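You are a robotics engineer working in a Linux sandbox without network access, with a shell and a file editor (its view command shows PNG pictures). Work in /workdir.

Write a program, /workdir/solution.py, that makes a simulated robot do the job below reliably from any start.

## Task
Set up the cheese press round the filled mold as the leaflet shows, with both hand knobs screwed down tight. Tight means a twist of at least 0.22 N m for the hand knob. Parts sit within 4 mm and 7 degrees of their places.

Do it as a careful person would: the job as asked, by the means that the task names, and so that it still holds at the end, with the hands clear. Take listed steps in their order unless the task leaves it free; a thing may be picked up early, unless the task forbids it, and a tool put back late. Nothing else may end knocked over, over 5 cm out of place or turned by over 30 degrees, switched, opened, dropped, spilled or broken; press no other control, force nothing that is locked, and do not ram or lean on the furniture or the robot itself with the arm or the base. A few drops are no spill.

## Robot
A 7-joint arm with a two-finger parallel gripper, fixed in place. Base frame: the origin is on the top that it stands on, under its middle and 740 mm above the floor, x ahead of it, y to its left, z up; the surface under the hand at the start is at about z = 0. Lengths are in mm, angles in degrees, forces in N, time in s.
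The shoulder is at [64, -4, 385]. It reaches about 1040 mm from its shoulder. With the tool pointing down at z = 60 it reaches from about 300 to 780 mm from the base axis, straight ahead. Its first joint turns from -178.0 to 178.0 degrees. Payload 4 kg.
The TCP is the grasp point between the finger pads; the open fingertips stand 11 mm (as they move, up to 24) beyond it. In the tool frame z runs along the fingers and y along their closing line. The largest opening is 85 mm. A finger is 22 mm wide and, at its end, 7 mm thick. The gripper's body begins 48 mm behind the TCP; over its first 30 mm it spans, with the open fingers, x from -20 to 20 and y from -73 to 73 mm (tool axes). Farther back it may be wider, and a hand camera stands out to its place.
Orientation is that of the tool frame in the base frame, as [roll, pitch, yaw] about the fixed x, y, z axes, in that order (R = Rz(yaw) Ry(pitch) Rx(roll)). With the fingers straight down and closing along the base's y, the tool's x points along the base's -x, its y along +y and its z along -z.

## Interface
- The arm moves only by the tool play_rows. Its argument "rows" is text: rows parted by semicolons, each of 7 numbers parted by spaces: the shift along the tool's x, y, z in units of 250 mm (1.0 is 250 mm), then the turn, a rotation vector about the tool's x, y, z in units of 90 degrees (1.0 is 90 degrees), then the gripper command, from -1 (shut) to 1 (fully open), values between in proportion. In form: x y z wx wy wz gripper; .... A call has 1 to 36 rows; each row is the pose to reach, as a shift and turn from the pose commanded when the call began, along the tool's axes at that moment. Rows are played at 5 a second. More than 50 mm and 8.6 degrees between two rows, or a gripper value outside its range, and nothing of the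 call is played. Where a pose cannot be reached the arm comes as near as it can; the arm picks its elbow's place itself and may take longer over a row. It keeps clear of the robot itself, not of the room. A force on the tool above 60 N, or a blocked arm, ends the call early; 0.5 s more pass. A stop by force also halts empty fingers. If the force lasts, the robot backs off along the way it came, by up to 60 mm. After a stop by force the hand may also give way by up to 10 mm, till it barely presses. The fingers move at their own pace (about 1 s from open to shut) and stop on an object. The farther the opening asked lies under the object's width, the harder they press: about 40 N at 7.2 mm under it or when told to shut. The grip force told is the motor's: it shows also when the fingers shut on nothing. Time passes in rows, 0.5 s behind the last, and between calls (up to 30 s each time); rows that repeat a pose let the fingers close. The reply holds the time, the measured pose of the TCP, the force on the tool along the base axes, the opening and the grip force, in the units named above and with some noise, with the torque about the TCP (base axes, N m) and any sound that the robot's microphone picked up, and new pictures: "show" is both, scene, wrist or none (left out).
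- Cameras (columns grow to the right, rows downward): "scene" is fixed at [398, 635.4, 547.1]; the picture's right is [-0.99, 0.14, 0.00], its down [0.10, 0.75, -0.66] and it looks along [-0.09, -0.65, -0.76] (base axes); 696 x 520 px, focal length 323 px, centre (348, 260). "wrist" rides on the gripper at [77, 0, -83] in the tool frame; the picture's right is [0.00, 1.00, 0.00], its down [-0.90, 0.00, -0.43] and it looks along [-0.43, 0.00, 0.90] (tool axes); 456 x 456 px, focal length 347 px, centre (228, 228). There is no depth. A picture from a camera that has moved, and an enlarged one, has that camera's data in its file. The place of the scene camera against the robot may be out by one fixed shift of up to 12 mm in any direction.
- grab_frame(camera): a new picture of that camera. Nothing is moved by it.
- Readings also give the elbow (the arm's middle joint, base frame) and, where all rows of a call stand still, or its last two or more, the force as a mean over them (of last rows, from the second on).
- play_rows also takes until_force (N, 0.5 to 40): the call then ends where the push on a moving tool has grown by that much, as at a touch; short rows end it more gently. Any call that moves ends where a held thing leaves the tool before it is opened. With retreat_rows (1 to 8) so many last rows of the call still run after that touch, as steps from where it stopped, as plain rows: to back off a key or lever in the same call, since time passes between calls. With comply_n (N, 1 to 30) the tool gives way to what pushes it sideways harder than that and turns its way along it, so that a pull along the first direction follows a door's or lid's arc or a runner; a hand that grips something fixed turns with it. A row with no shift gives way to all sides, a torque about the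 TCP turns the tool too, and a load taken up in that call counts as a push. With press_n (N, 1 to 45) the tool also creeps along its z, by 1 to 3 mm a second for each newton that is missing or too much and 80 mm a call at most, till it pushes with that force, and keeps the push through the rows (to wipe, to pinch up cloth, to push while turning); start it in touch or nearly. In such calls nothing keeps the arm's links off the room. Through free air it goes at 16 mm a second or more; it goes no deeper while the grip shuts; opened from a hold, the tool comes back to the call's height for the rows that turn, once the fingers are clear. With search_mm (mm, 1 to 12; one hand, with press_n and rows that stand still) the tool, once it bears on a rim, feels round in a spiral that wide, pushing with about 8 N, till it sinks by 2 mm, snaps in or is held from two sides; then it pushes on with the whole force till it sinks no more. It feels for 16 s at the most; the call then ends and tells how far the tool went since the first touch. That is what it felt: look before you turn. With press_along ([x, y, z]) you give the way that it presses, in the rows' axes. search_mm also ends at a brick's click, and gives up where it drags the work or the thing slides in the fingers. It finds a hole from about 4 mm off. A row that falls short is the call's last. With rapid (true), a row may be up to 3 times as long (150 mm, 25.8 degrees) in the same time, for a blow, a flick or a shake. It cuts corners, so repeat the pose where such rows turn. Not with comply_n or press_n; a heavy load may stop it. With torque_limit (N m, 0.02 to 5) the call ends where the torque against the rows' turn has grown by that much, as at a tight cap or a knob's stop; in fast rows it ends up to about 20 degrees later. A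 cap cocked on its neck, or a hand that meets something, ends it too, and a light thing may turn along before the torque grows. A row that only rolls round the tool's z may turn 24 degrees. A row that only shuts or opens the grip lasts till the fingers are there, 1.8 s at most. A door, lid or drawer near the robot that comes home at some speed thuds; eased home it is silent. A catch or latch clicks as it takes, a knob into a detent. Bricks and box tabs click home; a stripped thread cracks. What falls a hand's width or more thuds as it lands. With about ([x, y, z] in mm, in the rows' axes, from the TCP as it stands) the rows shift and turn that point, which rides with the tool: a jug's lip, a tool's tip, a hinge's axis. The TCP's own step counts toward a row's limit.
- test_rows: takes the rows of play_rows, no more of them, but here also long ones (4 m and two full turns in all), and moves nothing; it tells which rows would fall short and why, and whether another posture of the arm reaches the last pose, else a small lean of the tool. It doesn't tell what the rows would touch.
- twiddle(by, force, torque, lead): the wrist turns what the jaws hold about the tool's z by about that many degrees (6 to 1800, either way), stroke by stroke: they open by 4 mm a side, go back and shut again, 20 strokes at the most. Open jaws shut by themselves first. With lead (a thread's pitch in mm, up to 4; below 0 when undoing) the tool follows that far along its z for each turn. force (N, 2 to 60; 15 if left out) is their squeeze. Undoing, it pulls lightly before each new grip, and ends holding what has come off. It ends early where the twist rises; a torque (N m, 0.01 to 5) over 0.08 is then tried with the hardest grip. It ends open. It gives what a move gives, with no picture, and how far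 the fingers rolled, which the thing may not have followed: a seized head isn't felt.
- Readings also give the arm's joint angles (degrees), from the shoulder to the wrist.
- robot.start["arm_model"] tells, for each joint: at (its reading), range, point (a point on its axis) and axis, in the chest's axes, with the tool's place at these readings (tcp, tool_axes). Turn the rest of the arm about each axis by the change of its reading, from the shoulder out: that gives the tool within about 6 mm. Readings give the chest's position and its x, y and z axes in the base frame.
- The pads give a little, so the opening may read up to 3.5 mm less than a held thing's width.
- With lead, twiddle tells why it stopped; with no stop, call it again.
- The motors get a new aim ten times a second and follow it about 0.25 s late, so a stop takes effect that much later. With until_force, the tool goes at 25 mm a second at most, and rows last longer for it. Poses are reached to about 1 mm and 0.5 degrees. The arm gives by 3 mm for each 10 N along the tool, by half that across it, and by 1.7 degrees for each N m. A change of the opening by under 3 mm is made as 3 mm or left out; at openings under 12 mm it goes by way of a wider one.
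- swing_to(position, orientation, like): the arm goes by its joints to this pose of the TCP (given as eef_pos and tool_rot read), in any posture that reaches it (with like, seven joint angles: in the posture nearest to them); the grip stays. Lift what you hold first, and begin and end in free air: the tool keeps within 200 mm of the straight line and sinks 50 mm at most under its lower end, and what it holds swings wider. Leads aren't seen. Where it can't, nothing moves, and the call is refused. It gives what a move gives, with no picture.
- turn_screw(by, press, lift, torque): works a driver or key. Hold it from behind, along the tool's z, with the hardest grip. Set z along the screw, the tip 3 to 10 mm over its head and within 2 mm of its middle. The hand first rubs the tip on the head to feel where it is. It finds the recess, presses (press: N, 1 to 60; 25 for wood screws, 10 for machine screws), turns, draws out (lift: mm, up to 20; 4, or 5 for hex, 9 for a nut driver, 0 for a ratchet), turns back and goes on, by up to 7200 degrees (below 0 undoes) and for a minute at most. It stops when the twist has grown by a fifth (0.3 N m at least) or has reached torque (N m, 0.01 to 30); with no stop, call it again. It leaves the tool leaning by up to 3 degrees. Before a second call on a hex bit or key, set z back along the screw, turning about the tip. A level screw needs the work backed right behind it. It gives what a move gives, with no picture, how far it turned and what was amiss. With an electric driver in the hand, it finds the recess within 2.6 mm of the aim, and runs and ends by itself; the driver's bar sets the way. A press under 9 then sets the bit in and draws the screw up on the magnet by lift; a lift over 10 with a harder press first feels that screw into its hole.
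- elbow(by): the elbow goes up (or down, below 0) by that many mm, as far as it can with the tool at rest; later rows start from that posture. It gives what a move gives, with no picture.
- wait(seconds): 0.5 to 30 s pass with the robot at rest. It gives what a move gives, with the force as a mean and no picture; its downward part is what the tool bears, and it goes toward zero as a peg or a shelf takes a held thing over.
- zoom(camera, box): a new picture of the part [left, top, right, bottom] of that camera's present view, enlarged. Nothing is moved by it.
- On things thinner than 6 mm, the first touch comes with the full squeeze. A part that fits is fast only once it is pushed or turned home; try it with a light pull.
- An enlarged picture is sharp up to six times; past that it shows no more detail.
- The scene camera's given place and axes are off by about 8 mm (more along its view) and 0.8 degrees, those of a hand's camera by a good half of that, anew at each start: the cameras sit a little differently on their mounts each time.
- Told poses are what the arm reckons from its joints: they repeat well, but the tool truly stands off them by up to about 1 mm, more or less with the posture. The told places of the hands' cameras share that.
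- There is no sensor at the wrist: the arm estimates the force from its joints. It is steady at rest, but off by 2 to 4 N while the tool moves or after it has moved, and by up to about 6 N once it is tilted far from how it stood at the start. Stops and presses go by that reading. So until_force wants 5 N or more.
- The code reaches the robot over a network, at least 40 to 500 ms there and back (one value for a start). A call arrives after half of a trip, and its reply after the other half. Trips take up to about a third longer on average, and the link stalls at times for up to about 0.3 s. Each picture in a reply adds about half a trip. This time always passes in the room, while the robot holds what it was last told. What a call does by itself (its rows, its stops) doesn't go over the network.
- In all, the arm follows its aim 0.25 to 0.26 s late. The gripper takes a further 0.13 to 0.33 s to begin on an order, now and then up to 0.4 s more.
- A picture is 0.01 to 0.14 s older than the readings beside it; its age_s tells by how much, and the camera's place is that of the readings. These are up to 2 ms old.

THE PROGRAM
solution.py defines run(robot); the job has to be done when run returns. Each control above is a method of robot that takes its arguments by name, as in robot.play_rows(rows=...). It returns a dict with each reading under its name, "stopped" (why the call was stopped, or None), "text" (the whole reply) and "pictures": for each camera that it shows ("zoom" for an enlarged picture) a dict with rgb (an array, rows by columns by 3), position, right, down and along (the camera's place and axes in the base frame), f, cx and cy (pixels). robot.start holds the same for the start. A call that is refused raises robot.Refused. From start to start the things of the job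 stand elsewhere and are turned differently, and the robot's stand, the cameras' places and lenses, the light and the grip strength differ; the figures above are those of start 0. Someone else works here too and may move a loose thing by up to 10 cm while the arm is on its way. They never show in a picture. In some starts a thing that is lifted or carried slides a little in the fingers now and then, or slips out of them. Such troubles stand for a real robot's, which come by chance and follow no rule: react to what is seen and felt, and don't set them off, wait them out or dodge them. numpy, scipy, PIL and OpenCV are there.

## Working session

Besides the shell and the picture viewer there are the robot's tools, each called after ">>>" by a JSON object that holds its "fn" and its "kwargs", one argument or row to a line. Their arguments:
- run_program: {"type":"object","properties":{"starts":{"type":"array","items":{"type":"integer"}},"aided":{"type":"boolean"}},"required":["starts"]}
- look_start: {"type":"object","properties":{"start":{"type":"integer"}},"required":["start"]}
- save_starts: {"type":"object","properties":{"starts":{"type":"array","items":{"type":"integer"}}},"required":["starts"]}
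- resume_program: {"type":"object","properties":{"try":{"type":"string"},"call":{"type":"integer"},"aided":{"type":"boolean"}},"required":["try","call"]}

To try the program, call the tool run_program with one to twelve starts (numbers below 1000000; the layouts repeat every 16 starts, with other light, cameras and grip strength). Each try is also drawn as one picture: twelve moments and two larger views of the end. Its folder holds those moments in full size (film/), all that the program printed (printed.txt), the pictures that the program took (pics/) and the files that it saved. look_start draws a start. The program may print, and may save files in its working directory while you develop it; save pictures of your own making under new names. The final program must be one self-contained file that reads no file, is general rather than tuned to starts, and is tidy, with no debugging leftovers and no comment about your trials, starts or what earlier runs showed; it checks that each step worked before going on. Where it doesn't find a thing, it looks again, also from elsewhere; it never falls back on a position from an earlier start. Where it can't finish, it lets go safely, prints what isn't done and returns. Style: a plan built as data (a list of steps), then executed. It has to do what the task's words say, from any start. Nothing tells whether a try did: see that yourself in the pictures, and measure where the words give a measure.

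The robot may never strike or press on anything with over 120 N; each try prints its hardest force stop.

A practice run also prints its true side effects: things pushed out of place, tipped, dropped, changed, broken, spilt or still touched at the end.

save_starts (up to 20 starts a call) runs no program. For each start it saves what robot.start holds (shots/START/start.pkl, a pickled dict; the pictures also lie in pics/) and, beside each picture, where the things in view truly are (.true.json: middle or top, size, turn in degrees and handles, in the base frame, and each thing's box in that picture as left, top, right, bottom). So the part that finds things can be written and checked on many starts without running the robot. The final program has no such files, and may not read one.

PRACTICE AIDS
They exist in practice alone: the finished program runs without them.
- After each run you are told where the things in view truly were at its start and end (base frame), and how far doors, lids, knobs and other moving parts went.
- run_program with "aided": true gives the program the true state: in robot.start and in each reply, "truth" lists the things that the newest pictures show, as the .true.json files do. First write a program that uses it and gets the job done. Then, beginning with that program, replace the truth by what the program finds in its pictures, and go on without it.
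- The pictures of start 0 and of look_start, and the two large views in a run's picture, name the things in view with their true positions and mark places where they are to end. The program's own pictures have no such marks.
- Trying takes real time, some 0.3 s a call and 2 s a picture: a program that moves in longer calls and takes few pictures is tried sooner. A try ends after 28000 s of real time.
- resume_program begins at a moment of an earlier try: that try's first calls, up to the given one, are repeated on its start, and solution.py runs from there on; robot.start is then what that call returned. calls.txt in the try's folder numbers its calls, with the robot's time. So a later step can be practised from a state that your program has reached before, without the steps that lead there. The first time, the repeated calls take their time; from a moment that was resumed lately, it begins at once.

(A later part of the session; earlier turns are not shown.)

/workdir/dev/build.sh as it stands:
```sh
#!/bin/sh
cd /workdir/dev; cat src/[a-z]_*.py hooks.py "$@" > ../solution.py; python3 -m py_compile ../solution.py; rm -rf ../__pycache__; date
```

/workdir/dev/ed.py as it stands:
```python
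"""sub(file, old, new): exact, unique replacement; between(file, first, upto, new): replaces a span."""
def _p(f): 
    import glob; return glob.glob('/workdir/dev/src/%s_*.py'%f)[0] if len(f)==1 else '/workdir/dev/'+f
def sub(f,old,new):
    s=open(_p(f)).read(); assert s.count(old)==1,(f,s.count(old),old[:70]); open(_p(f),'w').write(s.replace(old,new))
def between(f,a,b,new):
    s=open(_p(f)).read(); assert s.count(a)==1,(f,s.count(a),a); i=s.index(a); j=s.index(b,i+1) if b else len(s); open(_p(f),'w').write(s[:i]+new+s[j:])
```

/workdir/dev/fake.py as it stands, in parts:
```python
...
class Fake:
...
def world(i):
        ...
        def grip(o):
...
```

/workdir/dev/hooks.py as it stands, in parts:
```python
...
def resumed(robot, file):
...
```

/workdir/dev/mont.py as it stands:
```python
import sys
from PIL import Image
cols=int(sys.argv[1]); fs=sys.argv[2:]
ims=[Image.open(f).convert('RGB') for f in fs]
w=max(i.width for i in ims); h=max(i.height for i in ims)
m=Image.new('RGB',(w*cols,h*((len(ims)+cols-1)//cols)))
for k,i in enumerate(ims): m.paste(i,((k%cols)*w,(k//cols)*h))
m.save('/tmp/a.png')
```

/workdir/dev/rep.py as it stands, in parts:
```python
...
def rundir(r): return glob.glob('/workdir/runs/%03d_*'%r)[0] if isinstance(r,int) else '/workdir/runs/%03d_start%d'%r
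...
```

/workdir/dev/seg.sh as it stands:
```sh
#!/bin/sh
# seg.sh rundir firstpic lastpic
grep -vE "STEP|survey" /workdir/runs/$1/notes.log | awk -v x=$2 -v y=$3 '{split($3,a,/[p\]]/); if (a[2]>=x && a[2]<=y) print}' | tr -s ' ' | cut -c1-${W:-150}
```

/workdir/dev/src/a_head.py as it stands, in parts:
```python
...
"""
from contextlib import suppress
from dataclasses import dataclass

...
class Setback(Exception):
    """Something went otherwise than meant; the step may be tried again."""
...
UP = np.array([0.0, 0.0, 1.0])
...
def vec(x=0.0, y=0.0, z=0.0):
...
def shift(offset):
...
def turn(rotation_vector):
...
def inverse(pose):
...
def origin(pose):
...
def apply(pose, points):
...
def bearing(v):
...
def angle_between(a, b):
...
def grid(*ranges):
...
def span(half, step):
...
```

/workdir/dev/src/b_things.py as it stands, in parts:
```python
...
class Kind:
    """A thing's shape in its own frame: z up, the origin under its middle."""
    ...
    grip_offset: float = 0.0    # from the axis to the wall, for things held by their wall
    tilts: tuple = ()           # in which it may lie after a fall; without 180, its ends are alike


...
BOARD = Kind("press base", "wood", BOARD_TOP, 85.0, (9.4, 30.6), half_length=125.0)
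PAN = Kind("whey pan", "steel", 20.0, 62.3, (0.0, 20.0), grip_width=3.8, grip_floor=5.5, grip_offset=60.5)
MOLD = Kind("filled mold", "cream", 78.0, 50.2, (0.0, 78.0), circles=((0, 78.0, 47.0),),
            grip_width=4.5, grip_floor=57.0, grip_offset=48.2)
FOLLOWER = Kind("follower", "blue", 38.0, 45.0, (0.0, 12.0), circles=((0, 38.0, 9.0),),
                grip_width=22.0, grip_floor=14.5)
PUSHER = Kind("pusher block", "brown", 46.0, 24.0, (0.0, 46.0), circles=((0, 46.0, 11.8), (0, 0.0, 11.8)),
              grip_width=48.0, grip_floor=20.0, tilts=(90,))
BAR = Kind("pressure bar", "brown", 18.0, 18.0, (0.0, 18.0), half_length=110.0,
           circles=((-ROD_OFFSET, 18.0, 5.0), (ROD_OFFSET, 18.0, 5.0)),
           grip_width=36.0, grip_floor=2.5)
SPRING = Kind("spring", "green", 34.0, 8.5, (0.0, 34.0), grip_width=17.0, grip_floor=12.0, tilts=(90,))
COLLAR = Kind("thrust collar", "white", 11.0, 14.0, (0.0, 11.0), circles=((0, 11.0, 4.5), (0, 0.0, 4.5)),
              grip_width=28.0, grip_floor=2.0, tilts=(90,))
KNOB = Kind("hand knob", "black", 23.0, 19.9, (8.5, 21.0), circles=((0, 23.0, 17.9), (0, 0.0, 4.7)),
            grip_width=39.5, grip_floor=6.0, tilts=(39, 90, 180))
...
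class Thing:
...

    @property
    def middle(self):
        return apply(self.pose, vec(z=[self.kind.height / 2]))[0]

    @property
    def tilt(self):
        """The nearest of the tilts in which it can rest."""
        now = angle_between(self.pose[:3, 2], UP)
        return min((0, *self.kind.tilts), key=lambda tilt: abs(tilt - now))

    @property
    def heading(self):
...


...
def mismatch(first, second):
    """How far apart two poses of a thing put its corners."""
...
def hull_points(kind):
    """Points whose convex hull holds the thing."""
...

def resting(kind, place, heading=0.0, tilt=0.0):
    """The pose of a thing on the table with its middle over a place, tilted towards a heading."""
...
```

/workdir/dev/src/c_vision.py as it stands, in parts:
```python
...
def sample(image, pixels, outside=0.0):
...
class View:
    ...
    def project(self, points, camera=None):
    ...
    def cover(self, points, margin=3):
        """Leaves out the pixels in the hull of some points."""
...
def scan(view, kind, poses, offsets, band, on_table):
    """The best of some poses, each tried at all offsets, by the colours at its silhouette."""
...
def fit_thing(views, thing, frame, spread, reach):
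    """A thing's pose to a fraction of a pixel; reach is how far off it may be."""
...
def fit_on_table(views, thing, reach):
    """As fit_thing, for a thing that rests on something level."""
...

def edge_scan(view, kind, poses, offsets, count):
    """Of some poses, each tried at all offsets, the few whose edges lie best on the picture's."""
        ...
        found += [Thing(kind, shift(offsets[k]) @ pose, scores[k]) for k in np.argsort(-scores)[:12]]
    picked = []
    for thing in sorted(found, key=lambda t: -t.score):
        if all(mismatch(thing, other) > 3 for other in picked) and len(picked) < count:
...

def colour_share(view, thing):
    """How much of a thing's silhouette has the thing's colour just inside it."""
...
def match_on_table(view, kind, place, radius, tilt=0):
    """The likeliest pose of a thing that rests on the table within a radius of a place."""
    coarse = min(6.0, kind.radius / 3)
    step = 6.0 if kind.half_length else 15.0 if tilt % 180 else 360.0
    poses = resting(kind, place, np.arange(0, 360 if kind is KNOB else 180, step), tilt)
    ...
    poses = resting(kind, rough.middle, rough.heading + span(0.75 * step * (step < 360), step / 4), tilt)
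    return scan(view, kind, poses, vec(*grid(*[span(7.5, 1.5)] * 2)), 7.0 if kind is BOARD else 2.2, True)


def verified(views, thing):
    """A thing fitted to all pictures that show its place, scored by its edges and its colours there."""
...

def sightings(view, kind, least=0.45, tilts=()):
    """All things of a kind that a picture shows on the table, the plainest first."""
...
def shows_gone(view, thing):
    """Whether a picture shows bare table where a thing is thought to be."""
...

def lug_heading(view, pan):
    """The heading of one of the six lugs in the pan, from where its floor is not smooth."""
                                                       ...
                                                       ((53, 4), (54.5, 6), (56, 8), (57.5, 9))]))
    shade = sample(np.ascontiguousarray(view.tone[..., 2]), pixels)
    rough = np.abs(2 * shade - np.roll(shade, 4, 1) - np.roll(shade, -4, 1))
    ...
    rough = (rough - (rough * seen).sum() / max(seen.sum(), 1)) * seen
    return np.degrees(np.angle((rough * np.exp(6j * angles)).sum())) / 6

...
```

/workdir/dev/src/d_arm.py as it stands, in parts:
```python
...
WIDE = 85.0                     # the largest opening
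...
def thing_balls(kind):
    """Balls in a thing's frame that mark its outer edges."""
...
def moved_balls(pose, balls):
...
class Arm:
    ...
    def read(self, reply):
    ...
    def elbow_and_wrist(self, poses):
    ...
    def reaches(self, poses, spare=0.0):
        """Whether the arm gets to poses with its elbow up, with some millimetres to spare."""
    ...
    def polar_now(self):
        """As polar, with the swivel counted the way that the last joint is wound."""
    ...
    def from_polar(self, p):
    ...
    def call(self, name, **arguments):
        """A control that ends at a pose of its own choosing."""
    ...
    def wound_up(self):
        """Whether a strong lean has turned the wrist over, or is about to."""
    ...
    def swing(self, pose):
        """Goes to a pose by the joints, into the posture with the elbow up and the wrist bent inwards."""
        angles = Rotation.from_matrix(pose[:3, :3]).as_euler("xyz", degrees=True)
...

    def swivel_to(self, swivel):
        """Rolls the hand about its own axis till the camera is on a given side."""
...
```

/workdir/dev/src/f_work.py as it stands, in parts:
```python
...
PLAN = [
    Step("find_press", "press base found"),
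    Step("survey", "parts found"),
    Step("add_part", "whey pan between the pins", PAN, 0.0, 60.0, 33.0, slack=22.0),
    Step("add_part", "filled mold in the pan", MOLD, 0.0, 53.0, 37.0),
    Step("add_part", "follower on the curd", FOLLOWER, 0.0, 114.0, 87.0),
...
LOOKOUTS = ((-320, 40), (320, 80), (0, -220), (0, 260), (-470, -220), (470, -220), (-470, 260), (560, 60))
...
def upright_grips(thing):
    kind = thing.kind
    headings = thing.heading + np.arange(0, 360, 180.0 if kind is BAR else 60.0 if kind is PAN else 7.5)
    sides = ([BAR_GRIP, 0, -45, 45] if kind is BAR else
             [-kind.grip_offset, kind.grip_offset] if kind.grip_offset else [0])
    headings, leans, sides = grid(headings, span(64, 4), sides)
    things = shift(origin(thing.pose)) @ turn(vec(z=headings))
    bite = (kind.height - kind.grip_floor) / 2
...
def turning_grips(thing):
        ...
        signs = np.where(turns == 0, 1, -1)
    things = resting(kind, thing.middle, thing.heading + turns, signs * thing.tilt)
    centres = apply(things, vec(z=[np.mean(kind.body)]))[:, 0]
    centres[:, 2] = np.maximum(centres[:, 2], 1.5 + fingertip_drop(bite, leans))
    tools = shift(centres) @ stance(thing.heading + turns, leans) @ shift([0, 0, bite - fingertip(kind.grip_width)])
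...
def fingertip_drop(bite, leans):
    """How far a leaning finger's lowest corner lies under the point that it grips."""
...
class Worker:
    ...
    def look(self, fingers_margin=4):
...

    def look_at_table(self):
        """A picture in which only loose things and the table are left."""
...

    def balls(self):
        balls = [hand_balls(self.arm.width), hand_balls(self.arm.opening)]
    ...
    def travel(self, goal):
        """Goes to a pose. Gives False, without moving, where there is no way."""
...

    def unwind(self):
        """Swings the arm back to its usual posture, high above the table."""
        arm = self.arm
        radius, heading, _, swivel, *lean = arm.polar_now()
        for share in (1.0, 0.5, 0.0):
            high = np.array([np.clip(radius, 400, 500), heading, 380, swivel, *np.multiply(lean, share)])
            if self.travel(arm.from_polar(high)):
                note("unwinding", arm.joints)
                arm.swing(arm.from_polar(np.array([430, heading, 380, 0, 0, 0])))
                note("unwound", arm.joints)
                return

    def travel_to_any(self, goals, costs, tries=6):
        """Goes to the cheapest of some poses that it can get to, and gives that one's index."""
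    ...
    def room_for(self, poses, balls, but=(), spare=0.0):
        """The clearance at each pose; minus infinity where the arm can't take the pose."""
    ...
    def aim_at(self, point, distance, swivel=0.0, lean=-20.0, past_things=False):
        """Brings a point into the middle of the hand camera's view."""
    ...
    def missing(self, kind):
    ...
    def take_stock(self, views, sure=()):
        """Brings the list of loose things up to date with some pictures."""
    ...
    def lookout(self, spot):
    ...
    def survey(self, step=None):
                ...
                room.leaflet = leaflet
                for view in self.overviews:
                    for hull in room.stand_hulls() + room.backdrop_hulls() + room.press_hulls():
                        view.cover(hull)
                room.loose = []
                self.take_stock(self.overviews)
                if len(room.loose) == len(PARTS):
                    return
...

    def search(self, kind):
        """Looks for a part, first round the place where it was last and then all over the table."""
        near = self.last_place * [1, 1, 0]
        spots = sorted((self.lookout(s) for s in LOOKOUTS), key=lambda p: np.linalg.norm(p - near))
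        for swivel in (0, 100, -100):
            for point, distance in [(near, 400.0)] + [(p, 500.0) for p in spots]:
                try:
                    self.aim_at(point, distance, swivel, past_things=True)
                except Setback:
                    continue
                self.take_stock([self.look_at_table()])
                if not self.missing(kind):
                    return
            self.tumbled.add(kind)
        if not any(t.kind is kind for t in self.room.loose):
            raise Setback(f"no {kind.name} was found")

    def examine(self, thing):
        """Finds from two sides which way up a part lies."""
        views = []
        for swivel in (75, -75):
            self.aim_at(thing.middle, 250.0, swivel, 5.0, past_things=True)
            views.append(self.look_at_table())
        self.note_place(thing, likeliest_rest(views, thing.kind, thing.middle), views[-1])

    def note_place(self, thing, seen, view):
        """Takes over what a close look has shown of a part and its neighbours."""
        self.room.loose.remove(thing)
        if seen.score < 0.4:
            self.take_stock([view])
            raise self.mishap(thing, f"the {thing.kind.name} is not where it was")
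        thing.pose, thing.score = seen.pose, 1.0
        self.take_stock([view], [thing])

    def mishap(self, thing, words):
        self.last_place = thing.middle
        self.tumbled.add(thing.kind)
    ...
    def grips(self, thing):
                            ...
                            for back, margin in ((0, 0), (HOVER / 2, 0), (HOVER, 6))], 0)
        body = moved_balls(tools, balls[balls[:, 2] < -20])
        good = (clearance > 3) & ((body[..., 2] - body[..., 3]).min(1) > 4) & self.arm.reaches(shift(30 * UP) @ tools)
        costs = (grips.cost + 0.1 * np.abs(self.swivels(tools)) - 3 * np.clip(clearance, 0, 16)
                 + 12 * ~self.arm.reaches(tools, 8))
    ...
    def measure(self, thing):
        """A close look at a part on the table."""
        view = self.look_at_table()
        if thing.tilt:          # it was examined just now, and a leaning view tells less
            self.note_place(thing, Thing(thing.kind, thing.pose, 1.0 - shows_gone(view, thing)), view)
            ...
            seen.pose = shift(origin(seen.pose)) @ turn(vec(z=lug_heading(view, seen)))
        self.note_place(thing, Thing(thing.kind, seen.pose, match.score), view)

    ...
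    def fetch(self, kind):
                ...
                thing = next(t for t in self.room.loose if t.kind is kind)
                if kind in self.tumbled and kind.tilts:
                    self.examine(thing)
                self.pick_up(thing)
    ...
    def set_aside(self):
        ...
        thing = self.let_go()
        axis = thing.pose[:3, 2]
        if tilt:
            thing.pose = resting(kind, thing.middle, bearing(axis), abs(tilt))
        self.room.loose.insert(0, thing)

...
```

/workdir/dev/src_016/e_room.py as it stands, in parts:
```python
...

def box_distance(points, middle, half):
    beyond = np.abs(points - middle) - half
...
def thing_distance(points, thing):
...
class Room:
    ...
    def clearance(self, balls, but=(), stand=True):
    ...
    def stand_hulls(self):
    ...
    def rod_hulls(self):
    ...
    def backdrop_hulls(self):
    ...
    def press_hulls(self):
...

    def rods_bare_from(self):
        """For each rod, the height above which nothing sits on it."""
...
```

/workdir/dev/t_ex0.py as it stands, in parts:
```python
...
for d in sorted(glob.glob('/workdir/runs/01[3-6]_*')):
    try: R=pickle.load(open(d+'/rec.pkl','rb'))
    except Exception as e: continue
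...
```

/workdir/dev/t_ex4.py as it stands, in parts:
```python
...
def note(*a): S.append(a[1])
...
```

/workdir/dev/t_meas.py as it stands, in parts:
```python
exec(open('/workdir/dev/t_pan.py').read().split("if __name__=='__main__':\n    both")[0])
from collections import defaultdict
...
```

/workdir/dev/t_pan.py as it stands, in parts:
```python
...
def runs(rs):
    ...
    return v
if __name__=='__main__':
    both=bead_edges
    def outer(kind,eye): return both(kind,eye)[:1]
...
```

```bash
cd /workdir/runs && sh ../dev/seg.sh 018_start52 24 38; grep -E "^(10[6-9]|11[0-9]|12[01]) play" 018_start52/calls.log | cut -c1-110; python3 ../dev/mont.py 4 018_start52/v02[5-9].jpg 018_start52/v03[0-2].jpg 018_start76/v01[1-4].jpg
```

```text
[159 c94 p24] press 0.89 [-0.15 -0.35 -0.01] [0. 0. 0.04]
[159 c94 p24] placed 0.99 0.75 [ 1. 0.4 -0.42] [ 0.07 0.18 -0.42] 0.16
[164 c97 p25] measured pressure bar 0.9 1.0 [-0.04 -1.14 -0.34]
[170 c100 p26] before closing True 0.0 0.0 [ 0.15 -0.16 -0. ]
[172 c101 p26] SETBACK the pressure bar is not between the fingers
[174 c102 p26] elbow [ 6.51 15.84 1.62] [-24.4, 78.8, -9.2, 23.4, 5.4, 76.5, 65.9]
[175 c105 p27] measured pressure bar 0.09 0.02 [ 12.14 -24.04 0.36]
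[175 c105 p27] SETBACK the pressure bar is not where it was
[178 c106 p27] elbow [ 6.51 15.84 1.62] [-24.4, 78.8, -9.2, 23.4, 5.4, 76.5, 65.9]
[180 c109 p28] measured pressure bar 0.6 0.45 [19.36 15.24 0.03]
[187 c112 p29] measured pressure bar 0.67 0.45 [-13.65 -10.38 0.06]
[194 c115 p30] measured pressure bar 0.55 0.43 [13.59 10.38 -0.02]
[201 c118 p31] measured pressure bar 0.69 0.49 [-20.08 -15.36 -0.01]
[208 c121 p32] measured pressure bar 0.59 0.44 [18.07 13.41 0.05]
[208 c121 p32] SETBACK found no grip on the pressure bar
[211 c122 p32] elbow [ 3.6 13.84 1.05] [-15.1, 76.8, -5.6, 27.7, 5.4, 75.5, 49.8]
[217 c125 p33] measured pressure bar 0.71 0.59 [-27.52 -20.74 -0.02]
[224 c128 p34] measured pressure bar 0.58 0.89 [-13.07 -10.45 -0.46]
[226 c131 p35] measured pressure bar 0.71 0.6 [14.01 10.66 0.29]
[228 c134 p36] measured pressure bar 0.57 0.91 [-13.8 -10.19 -0.38]
[230 c137 p37] measured pressure bar 0.71 0.58 [19.2 14.58 0.47]
[230 c137 p37] SETBACK found no grip on the pressure bar
[232 c138 p37] elbow [ 4.95 17.96 1.48] [-17.3, 73.2, -6.6, 36.1, 6.9, 71.1, 50.6]
[234 c141 p38] measured pressure bar 0.62 0.44 [18.01 13.87 0.02]
108 play_rows {'rows': 6} 179.7 [754.4, -169.7, 95.3] [179.7, -0.1, 37.7] [0.0, -1.2, 1.8] [0.04, 0.08, -0.11]
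111 play_rows {'rows': 28} 187.0 [742.9, -179.2, 95.2] [-179.8, 0.1, -142.3] [0.9, -1.3, 0.2] [0.17, 0.15, 0.0
114 play_rows {'rows': 27} 194.1 [760.1, -165.0, 95.7] [179.8, 0.0, 37.6] [0.7, -0.5, 0.0] [-0.21, 0.13, -0.12
117 play_rows {'rows': 27} 201.1 [742.3, -179.1, 95.2] [-179.7, 0.1, -142.5] [0.8, 0.1, 0.3] [-0.12, 0.28, -0.
120 play_rows {'rows': 27} 208.3 [754.3, -170.2, 95.1] [180.0, -0.3, 37.4] [-0.5, -1.0, -0.5] [0.01, 0.01, -0.
```

View /tmp/a.png

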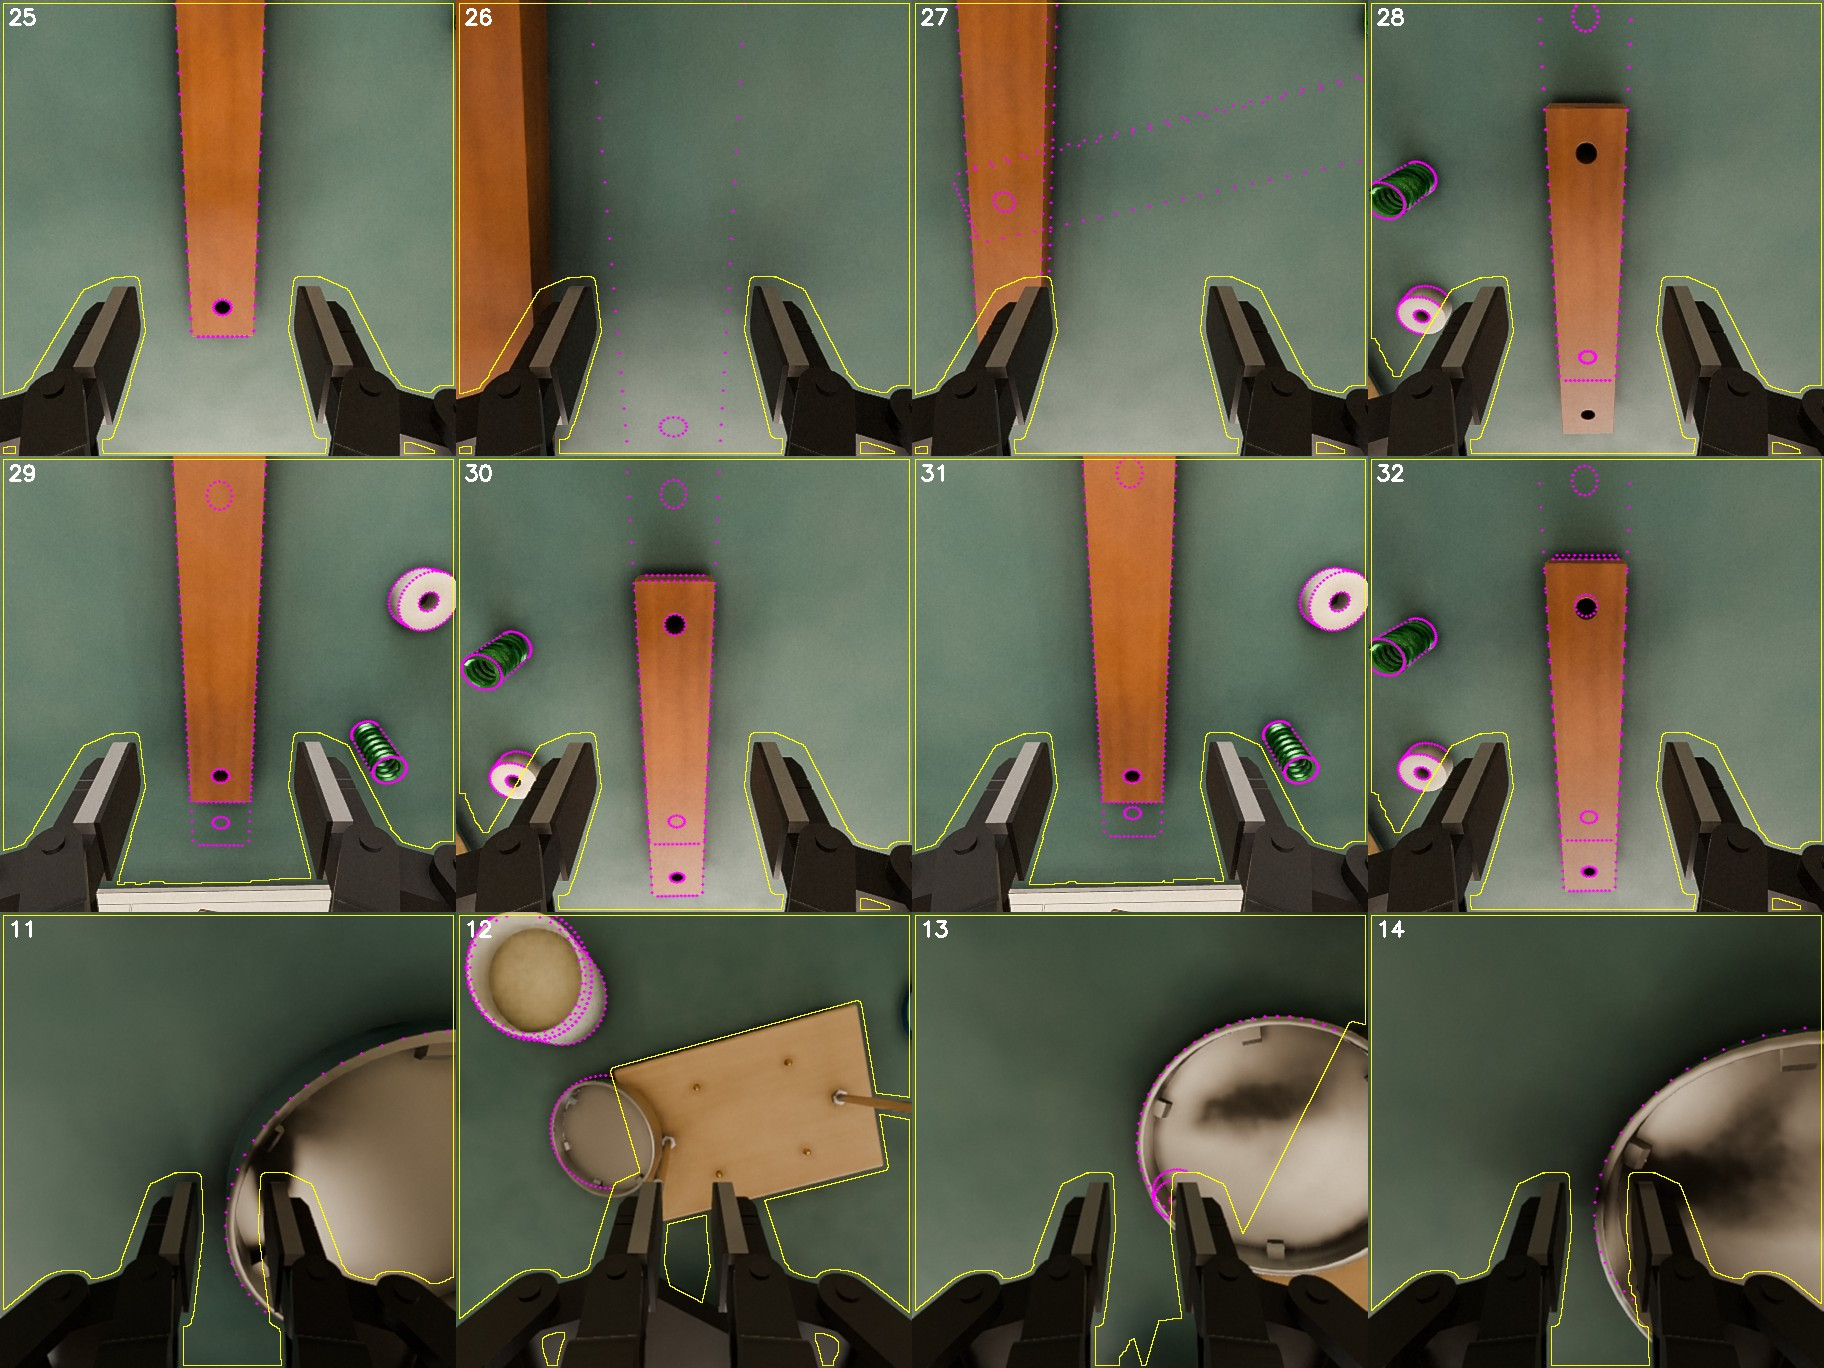

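```bash
cd /workdir/dev && cat > t_lost.py <<'E'
exec(open('t_pan.py').read().split("if __name__=='__main__':\n    both")[0])
import re
INV={v.name:k for k,v in NM.items()}
tot=0
for r in runs([int(a) for a in sys.argv[1:]]):
    d=rundir(r)
    try: L=open(d+'/notes.log').read().split('\n'); R={x['n']:x for x in pickle.load(open(d+'/rec.pkl','rb'))}
    except Exception: continue
    tot+=1
    for i,l in enumerate(L):
        m=re.match(r'\[\d+ c\d+ p(\d+)\] LOST (.*) \[(.*)\]',l)
        if not m or 'TEST' in L[i-1]: continue
        n=int(m.group(1)); p=np.array(m.group(3).split(),float); name=INV[m.group(2)]
        B=R[max(k for k in R if k<=n)]['board']; loc=apply(inverse(B),p[None])[0]
        before=[t['centre'] for k in R if k<=n for t in R[k]['truth'] or [] if t['name']==name]
        after=[t for k in sorted(R) if n<k<n+8 for t in R[k]['truth'] or [] if t['name']==name and all(np.linalg.norm(np.subtract(t['centre'],b))>4 for b in before)]
        print(r,m.group(2),'lost at',loc.round(),'->',after and (apply(inverse(B),np.array([after[0]['centre']]))[0].round(),after[0]['tilt']))
print(tot)
E
python3 t_lost.py 10 11 12 13 14 15 16 18
```

```text
(10, 5) hand knob lost at [-97.   5. 205.] -> (array([-109.,   16.,  311.]), 67)
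(13, 11) hand knob lost at [-64. 207.  48.] -> (array([-80., 139.,  11.]), 180)
(14, 36) hand knob lost at [-65.  43. 169.] -> (array([-164.,  -27.,  228.]), 0)
(14, 46) pusher block lost at [269. -51.  59.] -> (array([315., -61.,  23.]), 0)
(14, 8) thrust collar lost at [ 158. -112.   82.] -> (array([-95., -15., 245.]), 180)
(15, 48) pressure bar lost at [340.  59.  24.] -> (array([-311.,  110.,    8.]), 0)
(15, 48) pressure bar lost at [-326.  106.   60.] -> (array([-311.,  110.,    8.]), 0)
(15, 61) spring lost at [ 160. -279.   40.] -> (array([ 129., -291.,    9.]), 90)
(15, 61) spring lost at [  66. -186.   49.] -> (array([  73., -242.,   17.]), 0)
(16, 57) pusher block lost at [ 240. -199.   57.] -> (array([ 218., -188.,   24.]), 0)
(16, 64) pusher block lost at [ 318. -240.   72.] -> (array([ 302., -242.,   23.]), 0)
(16, 67) pressure bar lost at [183.  77. 131.] -> (array([237.,  63.,   9.]), 180)
(16, 71) follower lost at [ 158. -153.   80.] -> (array([ 179., -197.,   19.]), 0)
(18, 57) spring lost at [279. -56.  62.] -> (array([-89., -11., 264.]), 0)
(18, 67) hand knob lost at [-263.    8.   78.] -> (array([-253.,    3.,   11.]), 0)
(18, 69) spring lost at [332.  96.  60.] -> (array([357., 156.,   9.]), 90)
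(18, 69) spring lost at [162.  52. 150.] -> (array([ 87., -10., 264.]), 180)
(18, 71) thrust collar lost at [187. -13. 151.] -> (array([205., -24.,   6.]), 0)
(18, 76) whey pan lost at [-74.  -6. 198.] -> (array([-155.,   21.,   32.]), 22)
55
```

```bash
cd /workdir/dev && cp -r src src_018 && python3 - <<'E'
from ed import *
# ---- things
sub('b','''    tilts: tuple = ()           # in which''','''    hollow: float = 0.0         # the height of the floor inside its wall
    tilts: tuple = ()           # in which''')
sub('b','''PAN = Kind("whey pan", "steel", 20.0, 62.3, (0.0, 20.0), grip_width=3.8, grip_floor=5.5, grip_offset=60.5)''',
'''PAN = Kind("whey pan", "steel", 20.0, 62.3, (0.0, 20.0),
           grip_width=3.8, grip_floor=5.5, grip_offset=60.5, hollow=2.0)''')
sub('b','grip_floor=57.0, grip_offset=48.2)','grip_floor=57.0, grip_offset=48.2, hollow=50.0)')
sub('b','''    @property
    def heading(self):''','''    @property
    def bottom(self):
        return apply(self.pose, hull_points(self.kind))[:, 2].min()

    @property
    def standing(self):
        """Whether it stands upright on the table."""
        return angle_between(self.pose[:3, 2], UP) < 0.1 and self.bottom < 5

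    @property
    def heading(self):''')
sub('b','''def resting(kind, place''','''def rest_headings(kind, tilt):
    """Enough headings to tell all ways apart in which a thing lies in a tilt, and their spacing."""
    step = 6.0 if kind.half_length else 15.0 if tilt % 180 else 360.0
    return np.arange(0, 360 if kind is KNOB else 180, step), step % 360


def resting(kind, place''')
# ---- vision
between('c','''    step = 6.0 if kind.half_length else 15.0''','''    return scan(view, kind, poses, vec(*grid(*[span(7.5''','''    headings, step = rest_headings(kind, tilt)
    poses = resting(kind, place, headings, tilt)
    rough = scan(view, kind, poses, vec(*grid(*[span(radius, coarse)] * 2)), coarse, True)
    poses = resting(kind, rough.middle, rough.heading + np.unique(span(0.75, 0.25) * step), tilt)
''')
between('c','''    picked = []
    for thing in sorted(found''','def colour_share','''    return distinct(found, count, 3.0)


''')
sub('c','''def edge_scan(''','''def distinct(things, count, gap):
    """The best few of some guesses at a thing that differ by more than a gap."""
    picked = []
    for thing in sorted(things, key=lambda t: -t.score):
        if len(picked) < count and all(mismatch(thing, other) > gap for other in picked):
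            picked.append(thing)
    return picked


def edge_scan(''')
between('c','def verified(','def sightings(','''def verified(views, thing, propped=False):
    """A thing fitted to all pictures that show its place, scored by its edges and its colours there."""
    points = apply(thing.pose, hull_points(thing.kind))
    shown = np.array([sample(v.clear, v.project(points)).mean() for v in views])
    views = [v for v, share in zip(views, shown) if share >= min(0.6, shown.max())]
    if propped:
        turning = 3.0 if thing.kind is BAR else 12.0 * (thing.tilt % 180 > 0)
        thing = fit_thing(views, thing, shift(thing.middle), (4, 4, 2, 3, 3, turning), 6.0)
    thing = fit_on_table(views, thing, 3.0)
    offsets = vec(*grid(*[span(1.5, 1.5)] * 2))
    colours = np.mean([scan(v, thing.kind, [thing.pose], offsets, 2.2, True).score for v in views])
    return Thing(thing.kind, thing.pose, np.sqrt(max(thing.score * colours, 0)))


def end_for_end(thing):
    """A lying thing turned round about the middle of its body."""
    pivot = shift(apply(thing.pose, vec(z=[np.mean(thing.kind.body)]))[0])
    return Thing(thing.kind, pivot @ turn([0, 0, 180]) @ inverse(pivot) @ thing.pose)


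def matches_on_table(views, kind, place):
    """A fallen thing near a place, in each way that it may lie on the table."""
    guesses = [match_on_table(view, kind, place, 30, tilt) for tilt in (0, *kind.tilts) for view in views]
    guesses += [end_for_end(t) for t in guesses if kind is KNOB and t.tilt == 90]
    return [verified(views, t) for t in guesses]


def matches_on_press(views, kind, rests):
    """A fallen thing in the likeliest of some rests on the press, given as poses with their offsets."""
    guesses = []
    for view in views:
        band = min(6.0, kind.radius / 3)
        found = [scan(view, kind, [pose], offsets, band, False) for pose, offsets in rests]
        for tilt in (0, *kind.tilts):
            guesses += distinct([t for t in found if t.tilt == tilt], 2 if tilt else 5, band)
    guesses += [end_for_end(t) for t in guesses if kind is KNOB and t.tilt == 90]
    return [verified(views, t, propped=True) for t in guesses]


def likeliest(things):
    """The best match for a fallen thing; of two that are about as good, the one in the commoner rest."""
    note("rests", [(t.tilt, int(t.standing), int(t.bottom), round(float(t.score), 2)) for t in sorted(things, key=lambda t: -t.score)[:5]])
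    return max(things, key=lambda t: t.score + 0.03 * (t.tilt == 0) + 0.04 * t.standing - 0.05 * (t.tilt % 90 > 0))


''')
between('c','def lug_heading(','    shade = sample(','''def towards_lug(view, pan):
    """The pan's pose with x towards one of its six lugs, which show where its floor is not smooth."""
    angles = np.radians(np.arange(0, 360, 1.5))
    ring = vec(np.cos(angles), np.sin(angles))
    pixels = view.project(apply(pan.pose, np.stack([ring * r + z * UP for r, z in
                                                    ((53, 4), (54.5, 6), (56, 8), (57.5, 9))])))
''')
sub('c','''    return np.degrees(np.angle((rough * np.exp(6j * angles)).sum())) / 6''','''    return pan.pose @ turn(vec(z=np.degrees(np.angle((rough * np.exp(6j * angles)).sum())) / 6))''')
# ---- room
sub('e','''    def rods_bare_from(self):''','''    def relief(self):
        """The height of the press as far as it is built, on a map of millimetres round its middle."""
        cells = origin(self.board) + vec(*np.meshgrid(*[span(RELIEF, 1)] * 2))
        top = np.zeros(cells.shape[:2], np.float32)
        for thing in [Thing(BOARD, self.board)] + self.fitted:
            kind, foot = thing.kind, thing.pose[2, 3]
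            cells[..., 2] = foot + 9
            depth = -thing_distance(cells, thing)
            top[depth > 0] = foot + kind.body[1]
            top[(depth > 6) & (kind.hollow > 0)] = foot + kind.hollow
        return top

    def rests(self, kind, place, radius):
        """How a thing may lie on the press, or lean on it, near a place: poses, each with its offsets."""
        relief, rests = self.relief(), []
        offsets = vec(*grid(*[span(radius, min(6.0, kind.radius / 3))] * 2))
        cells = (offsets + place - origin(self.board))[:, None, :2] + RELIEF
        balls = np.concatenate([thing_balls(kind) * [scale, scale, 1, 1] for scale in (1.0, 0.6)])
        leans = vec(*grid(span(30 * (kind.radius > 30), 6), span(30 * (not kind.tilts), 6)))
        for tilt in (0, *kind.tilts):
            for heading in rest_headings(kind, tilt)[0]:
                poses = turn(vec(z=heading)) @ turn(leans + [0, tilt, 0]) @ shift(-kind.height / 2 * UP)
                heights = np.array([(sample(relief, cells + b[:, :2]) - b[:, 2] + b[:, 3]).max(1)
                                    for b in moved_balls(poses, balls)])
                for k, pose in enumerate(poses):
                    fits = (heights.argmin(0) == k) & (heights[k] > resting(kind, place, 0, tilt)[2, 3] + kind.height)
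                    if fits.any():
                        rests.append((shift(place * [1, 1, 0]) @ pose, offsets[fits] + vec(z=heights[k, fits])))
        return rests

    def rods_bare_from(self):''')
sub('e','''def box_distance(''','''RELIEF = 200.0                  # half the side of the map of the press's heights


def box_distance(''')
E
python3 - <<'E'
import re
s=open('/workdir/dev/src/e_room.py').read()
i=s.index('    def rests(self'); print(s[i:i+1500])
E
```

```text
    def rests(self, kind, place, radius):
        """How a thing may lie on the press, or lean on it, near a place: poses, each with its offsets."""
        relief, rests = self.relief(), []
        offsets = vec(*grid(*[span(radius, min(6.0, kind.radius / 3))] * 2))
        cells = (offsets + place - origin(self.board))[:, None, :2] + RELIEF
        balls = np.concatenate([thing_balls(kind) * [scale, scale, 1, 1] for scale in (1.0, 0.6)])
        leans = vec(*grid(span(30 * (kind.radius > 30), 6), span(30 * (not kind.tilts), 6)))
        for tilt in (0, *kind.tilts):
            for heading in rest_headings(kind, tilt)[0]:
                poses = turn(vec(z=heading)) @ turn(leans + [0, tilt, 0]) @ shift(-kind.height / 2 * UP)
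                heights = np.array([(sample(relief, cells + b[:, :2]) - b[:, 2] + b[:, 3]).max(1)
                                    for b in moved_balls(poses, balls)])
                for k, pose in enumerate(poses):
                    fits = (heights.argmin(0) == k) & (heights[k] > resting(kind, place, 0, tilt)[2, 3] + kind.height)
                    if fits.any():
                        rests.append((shift(place * [1, 1, 0]) @ pose, offsets[fits] + vec(z=heights[k, fits])))
        return rests

    def rods_bare_from(self):
        """For each rod, the height above which nothing sits on it."""
        bare = {}
        for x in (-ROD_OFFSET, ROD_OFFSET):
            tops = [t.pose[2, 3] + t.kind.height + 0.8 * t.kind.radius for t in self.fitted
```

```bash
cd /workdir/dev && python3 - <<'E'
from ed import *
between('e','''                heights = np.array([(sample(relief''','''        return rests''','''                heights = np.array([(sample(relief, cells + b[:, :2]) - b[:, 2] + b[:, 3]).max(1)
                                    for b in moved_balls(poses, balls)])
                above_table = heights[len(poses) // 2] > Thing(kind, resting(kind, place, 0, tilt)).middle[2] + 8
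                for k in np.unique(heights.argmin(0)[above_table]):
                    fits = above_table & (heights.argmin(0) == k)
                    rests.append((shift(place * [1, 1, 0]) @ poses[k], offsets[fits] + vec(z=heights[k, fits])))
''')
# ---- grips
between('f','''    headings = thing.heading + np.arange(0, 360, 180.0 if kind is BAR''','''    sides = (''','''    headings = np.arange(0, 360, 180.0 if kind is BAR else 60.0 if kind is PAN else 7.5)
''')
sub('f','things = shift(origin(thing.pose)) @ turn(vec(z=headings))','things = thing.pose @ turn(vec(z=headings))')
sub('f','''    things = resting(kind, thing.middle, thing.heading + turns, signs * thing.tilt)
''','''    floor = max(thing.bottom, 0.0)
    things = shift(floor * UP) @ resting(kind, thing.middle, thing.heading + turns, signs * thing.tilt)
''')
sub('f','np.maximum(centres[:, 2], 1.5 + fingertip_drop(bite, leans))','np.maximum(centres[:, 2], floor + 1.5 + fingertip_drop(bite, leans))')
between('f','''    def look_at_table(self):''','''    def balls(self):''','''    def table_only(self, view):
        """Leaves only the table and the loose things in a picture."""
        for hull in self.room.stand_hulls() + self.room.backdrop_hulls() + self.room.press_hulls():
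            view.cover(hull)
        return view

    def look_for(self, kind):
        """A picture without the rods, the stand and such things of a kind as are fitted already."""
        view = self.look()
        twins = [apply(t.pose, hull_points(kind)) for t in self.room.fitted if t.kind is kind]
        for hull in self.room.stand_hulls() + self.room.backdrop_hulls() + self.room.rod_hulls() + twins:
            view.cover(hull)
        return view

''')
sub('f','''                for view in self.overviews:
                    for hull in room.stand_hulls() + room.backdrop_hulls() + room.press_hulls():
                        view.cover(hull)
                room.loose = []
                self.take_stock(self.overviews)
''','''                room.loose = []
                self.take_stock([self.table_only(view) for view in self.overviews])
''')
between('f','''    def search(self, kind):''','''    def note_place(''','''    def search(self, kind):
        """Looks for a part round the place where it was last, on the press and all over the table."""
        room = self.room
        near, press = self.last_place * [1, 1, 0], origin(room.board) + 40 * UP
        spots = sorted((self.lookout(s) for s in LOOKOUTS), key=lambda p: np.linalg.norm(p - near))
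        for swivel in (0, 100, -100):
            stops = [(near, 400.0, swivel)] + [(press, 380.0, swivel + s) for s in (-50, 50) if kind in self.tumbled]
            for point, distance, side in stops + [(p, 500.0, swivel) for p in spots]:
                try:
                    self.aim_at(point, distance, side, past_things=point is not press)
                except Setback:
                    continue
                view = self.look_for(kind)
                strays = matches_on_press([view], kind, room.rests(kind, press, 180.0)) if point is press else []
                self.take_stock([self.table_only(view)])
                if self.missing(kind) and strays and likeliest(strays).score > 0.5:
                    room.loose.append(likeliest(strays))
                if not self.missing(kind):
                    return
            self.tumbled.add(kind)
        if not any(t.kind is kind for t in room.loose):
            raise Setback(f"no {kind.name} was found")

    def examine(self, thing):
        """Finds from two sides how a part lies, unless it can only be standing on the table."""
        kind, views = thing.kind, []
        rests = self.room.rests(kind, thing.middle, 36.0)
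        if not (rests or kind.tilts):
            return
        for swivel in (75, -75):
            self.aim_at(thing.middle, 235.0 + max(kind.radius, kind.half_length), swivel, 5.0, past_things=True)
            views.append(self.look_for(kind))
        found = matches_on_table(views, kind, thing.middle) + matches_on_press(views, kind, rests)
        self.note_place(thing, likeliest(found), self.table_only(views[-1]))

''')
sub('f','''        body = moved_balls(tools, balls[balls[:, 2] < -20])
        good = (clearance > 3) & ((body[..., 2] - body[..., 3]).min(1) > 4) & self.arm.reaches(shift(30 * UP) @ tools)
''','''        body = moved_balls(tools, balls)
        above_table = (body[..., 2] - body[..., 3] - 4 * (balls[:, 2] < -20)).min(1) > 0
        good = (clearance > 2) & above_table & self.arm.reaches(shift(30 * UP) @ tools)
        for rise in np.arange(30, 180, 30):
            good[good] = self.room.clearance(body[good] + [0, 0, rise, 0], [thing], stand=False) > 2
''')
between('f','''        view = self.look_at_table()
        if thing.tilt:''','''        self.note_place(thing, Thing(thing.kind, seen.pose, match.score), view)''','''        kind, view = thing.kind, self.look_for(thing.kind)
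        if thing.standing:
            match = match_on_table(self.table_only(view), kind, thing.middle, max(20.0, kind.half_length))
            seen = Thing(kind, fit_on_table([view], match, 2.5).pose, match.score)
        else:                   # it was examined just now, and one view tells less
            seen = Thing(kind, thing.pose, 1.0 - shows_gone(view, thing))
        note("measured", thing.kind.name, seen.score, seen.middle - thing.middle)
        if kind is PAN:
            seen.pose = towards_lug(view, seen)
''')
sub('f','self.note_place(thing, Thing(thing.kind, seen.pose, match.score), view)','self.note_place(thing, seen, self.table_only(view))')
sub('f','''                if kind in self.tumbled and kind.tilts:
''','''                if kind in self.tumbled:
''')
sub('f','''        axis = thing.pose[:3, 2]
        if tilt:
            thing.pose = resting(kind, thing.middle, bearing(axis), abs(tilt))
''','''        thing.pose = resting(kind, thing.middle, bearing(thing.pose[:3, 2]) if tilt else thing.heading, abs(tilt))
''')
between('f','''    def unwind(self):''','''    def travel_to_any(''','''    def unwind(self):
        """Swings the arm back to its usual posture, high above the table and with the wrist nearly straight."""
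        arm = self.arm
        for radius, lean in ((560, -30), (480, -15), (430, 0)):
            _, heading, _, swivel, _, _ = arm.polar_now()
            high, unwound = (arm.from_polar(np.array([radius, heading, 380, s, 0, lean])) for s in (swivel, 0))
            self.travel(high)
            note("unwinding", arm.joints, arm.pose[2, 3])
            if arm.pose[2, 3] > 360 and arm.swing(unwound):
                note("unwound", arm.joints)
                return

''')
between('d','''        """Goes to a pose by the joints''','''    def swivel_to''','''        """Goes to a pose by the joints, with the elbow up and the wrist bent inwards. Gives whether it did."""
        angles = Rotation.from_matrix(pose[:3, :3]).as_euler("xyz", degrees=True)
        like = [float(bearing(origin(pose) - self.shoulder)), 15, 0, 95, 0, 50, 0]
        try:
            self.call("swing_to", position=origin(pose).tolist(), orientation=angles.tolist(), like=like)
        except self.robot.Refused:
            return False
        return not self.wound_up()

''')
sub('a','from contextlib import suppress\n','')
E
grep -n "look_at_table\|likeliest_rest\|lug_heading" src/*.py hooks.py fake.py
cat > t_w.py <<'E'
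exec(open('/workdir/dev/fake.py').read().split("if __name__")[0])
f,w=world(0); a=w.arm
for p in ([560,30,380,0,0,-30],[480,30,380,0,0,-15],[430,30,380,0,0,0]):
    P=a.from_polar(np.array(p,float)); e,wr=a.elbow_and_wrist(P); print(p,P[:3,2]*100,angle_between(wr-e,P[:3,2]),a.reaches(P))
w.room.fitted=[]
for k in (PAN,MOLD,FOLLOWER,PUSHER,BAR,SPRING,COLLAR,KNOB):
  for rad in (36.,180.):
    t0=time.time(); R=w.room.rests(k,origin(w.room.board)+[100,60,40],rad); print(k.name,rad,len(R),sum(len(r[1]) for r in R),'%.2fs'%(time.time()-t0))
E
OMP_NUM_THREADS=1 python3 t_w.py
```

```text
[560, 30, 380, 0, 0, -30] [ 43.  25. -87.] 33.7412000520222 True
[480, 30, 380, 0, 0, -15] [ 22.  13. -97.] 53.94522709703548 True
[430, 30, 380, 0, 0, 0] [   0.   -0. -100.] 72.33942029359629 True
whey pan 36.0 19 169 0.07s
whey pan 180.0 39 1906 1.00s
filled mold 36.0 24 169 0.06s
filled mold 180.0 77 1740 0.83s
follower 36.0 20 169 0.05s
follower 180.0 59 1665 0.75s
pusher block 36.0 13 2187 0.02s
pusher block 180.0 13 17766 0.07s
pressure bar 36.0 99 4958 0.08s
pressure bar 180.0 142 58107 1.09s
spring 36.0 13 8136 0.03s
spring 180.0 13 65270 0.22s
thrust collar 36.0 13 2934 0.02s
thrust collar 180.0 13 23231 0.09s
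hand knob 36.0 50 8133 0.04s
hand knob 180.0 50 59921 0.20s
```

```bash
cd /workdir/dev && cat > t_w.py <<'E'
exec(open('/workdir/dev/fake.py').read().split("if __name__")[0])
f,w=world(0); a=w.arm
for p in ([560,30,380,0,0,-45],[600,30,380,0,0,-50],[520,30,380,0,0,-42],[520,30,380,0,0,-25]):
    P=a.from_polar(np.array(p,float)); e,wr=a.elbow_and_wrist(P); print(p,P[:3,2]*100,angle_between(wr-e,P[:3,2]),a.reaches(P))
E
python3 t_w.py; cat > x_press.py <<'E'

# ---- test: let parts fall over the press, once a step
_bo = Worker.bring_over; _dropped = set()
def _drop_first(self, step):
    rs = np.random.RandomState(int(abs(self.room.table[0, 3] * 1000)) % 100000 + PLAN.index(step))
    if step not in _dropped and rs.rand() < {MOLD: 0.35, PAN: 0.7}.get(step.kind, 0.5):
        _dropped.add(step)
        size = max(step.kind.radius, step.kind.half_length / 2)
        spot = apply(self.room.board, vec([rs.uniform(-1, 1) * (120 + size / 2)], [rs.choice([-1, 1]) * rs.uniform(30, 80 + size / 2)]))[0]
        heights, headings = grid(np.arange(70, 300, 10.0), np.arange(0, 360, 30.0))
        poses = shift(spot + heights[:, None] * UP) @ turn(vec(z=headings)) @ inverse(self.held.pose)
        free = self.room_for(poses, self.balls(), spare=10) > 22
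        self.travel_to_any(poses, np.where(free, heights + rs.rand(len(heights)) * 30, np.inf))
        self.arm.grip(WIDE if step.kind.grip_offset == 0 else 30)
        raise Setback("TEST DROP")
    _dropped.add(step)
    return _bo(self, step)
Worker.bring_over = _drop_first
E
```

```text
[560, 30, 380, 0, 0, -45] [ 61.  35. -71.] 6.471250341412592 True
[600, 30, 380, 0, 0, -50] [ 66.  38. -64.] 1.2283767553193325 True
[520, 30, 380, 0, 0, -42] [ 58.  33. -74.] 10.625759266049396 True
[520, 30, 380, 0, 0, -25] [ 37.  21. -91.] 40.16016085873443 True
```

```bash
cd /workdir/dev && python3 - <<'E'
from ed import *
sub('f','((560, -30), (480, -15), (430, 0))','((560, -40), (520, -25), (430, 0))')
E
ls ../runs/018_start78/state*; grep -n "unwinding" ../runs/018_start78/notes.log | head -3 | cut -c1-120; grep -E "LOST|TEST|gripped hand" ../runs/018_start78/notes.log | tail -5
S=$(ls ../runs/018_start78/state* | sort | tail -2 | head -1); cp $S /tmp/st.pkl
python3 - <<'E'
import base64
d=base64.b64encode(open('/tmp/st.pkl','rb').read()).decode()
open('/workdir/dev/x_tmp.py','w').write('''
def _run(robot):
    import base64; open('st.pkl','wb').write(base64.b64decode(%r))
    w, i = resumed(robot, 'st.pkl'); w.arm.read(robot.start); w.arm.aim = w.arm.pose; w.arm.opening = w.arm.width
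    print(w.arm.joints); w.unwind(); print(w.arm.joints); print(open('notes.log').read()[-900:])
''' % d)
E
sh build.sh x_tmp.py
```

```text
../runs/018_start78/state000.pkl
../runs/018_start78/state016.pkl
../runs/018_start78/state028.pkl
../runs/018_start78/state051.pkl
../runs/018_start78/state070.pkl
../runs/018_start78/state087.pkl
../runs/018_start78/state106.pkl
../runs/018_start78/state130.pkl
../runs/018_start78/state164.pkl
../runs/018_start78/state198.pkl
../runs/018_start78/state239.pkl
../runs/018_start78/state284.pkl
../runs/018_start78/state911.pkl
237:[696 c346 p79] unwinding [54.9, 8.0, -14.0, 120.3, 126.1, -47.6, -77.7]
302:[726 c409 p79] unwinding [54.9, 8.1, -14.0, 120.3, 126.0, -47.6, -77.6]
367:[756 c472 p79] unwinding [55.0, 8.0, -14.0, 120.2, 126.1, -47.6, -77.9]
[574 c291 p68] gripped hand knob 40.3 True 0.0
[582 c295 p68] SETBACK TEST DROP
[584 c296 p68] LOST hand knob [ 42.74 386.19  84.84]
[627 c315 p73] gripped hand knob 40.3 False 90
[674 c336 p78] gripped hand knob 40.0 False 0
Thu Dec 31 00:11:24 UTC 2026
```

>>> {"fn": "resume_program", "kwargs": {
  "try": "018_start78",
  "call": 344
}}

```text
start 78: the program ran to its end; ended at 698 s after 3 calls; force stops 0; side effects: none; picture: runs/019_start78/film.png
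truly, at the start (base frame, mm): whey pan middle [227.0, 532.0, 10.0], turned 52.0 degrees; filled cheese mold middle [396.0, 507.0, 39.0], turned 13.0 degrees; follower middle [470.0, 91.0, 19.0], turned -122.0 degrees; pusher block middle [731.0, 239.0, 23.0], turned -135.0 degrees; pressure bar middle [621.0, 442.0, 9.0], turned -178.0 degrees; press spring middle [578.0, 310.0, 17.0], turned -21.0 degrees; thrust collar middle [659.0, 98.0, 6.0], turned 92.0 degrees; press spring middle [841.0, 264.0, 17.0], turned 172.0 degrees; thrust collar middle [687.0, 49.0, 6.0], turned 75.0 degrees; hand knob middle [22.0, 234.0, 12.0], turned -151.0 degrees; hand knob middle [60.0, 380.0, 12.0], turned 55.0 degrees; cheese press base middle [422.0, 310.0, 108.0], turned 0.0 degrees
truly, at the end (base frame, mm): whey pan middle [422.0, 309.0, 43.0], turned 2.0 degrees; filled cheese mold middle [423.0, 309.0, 76.0], turned -40.0 degrees; follower middle [422.0, 310.0, 106.0], turned -92.0 degrees; pusher block middle [422.0, 311.0, 122.0], turned -113.0 degrees; pressure bar middle [421.0, 311.0, 154.0], turned 180.0 degrees; press spring middle [511.0, 309.0, 180.0], turned -6.0 degrees; thrust collar middle [332.0, 310.0, 202.0], turned -69.0 degrees; thrust collar middle [513.0, 310.0, 202.0], turned 127.0 degrees; hand knob middle [22.0, 234.0, 12.0], turned -151.0 degrees; hand knob middle [-18.0, 464.0, 12.0], turned 54.0 degrees
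[58.9, 57.3, -11.5, 132.1, 55.5, -37.6, 17.6]
[72.2, 16.2, -28.2, 109.4, 29.7, 18.0, -27.0]
[696 c2 p0] unwinding [58.8, 19.7, -46.2, 108.9, 47.0, 22.5, -2.4] 380.9
[698 c3 p0] unwound [72.2, 16.2, -28.2, 109.4, 29.7, 18.0, -27.0]
```

```bash
cd /workdir/dev && sh build.sh x_press.py
```

```text
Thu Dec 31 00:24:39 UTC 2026
```

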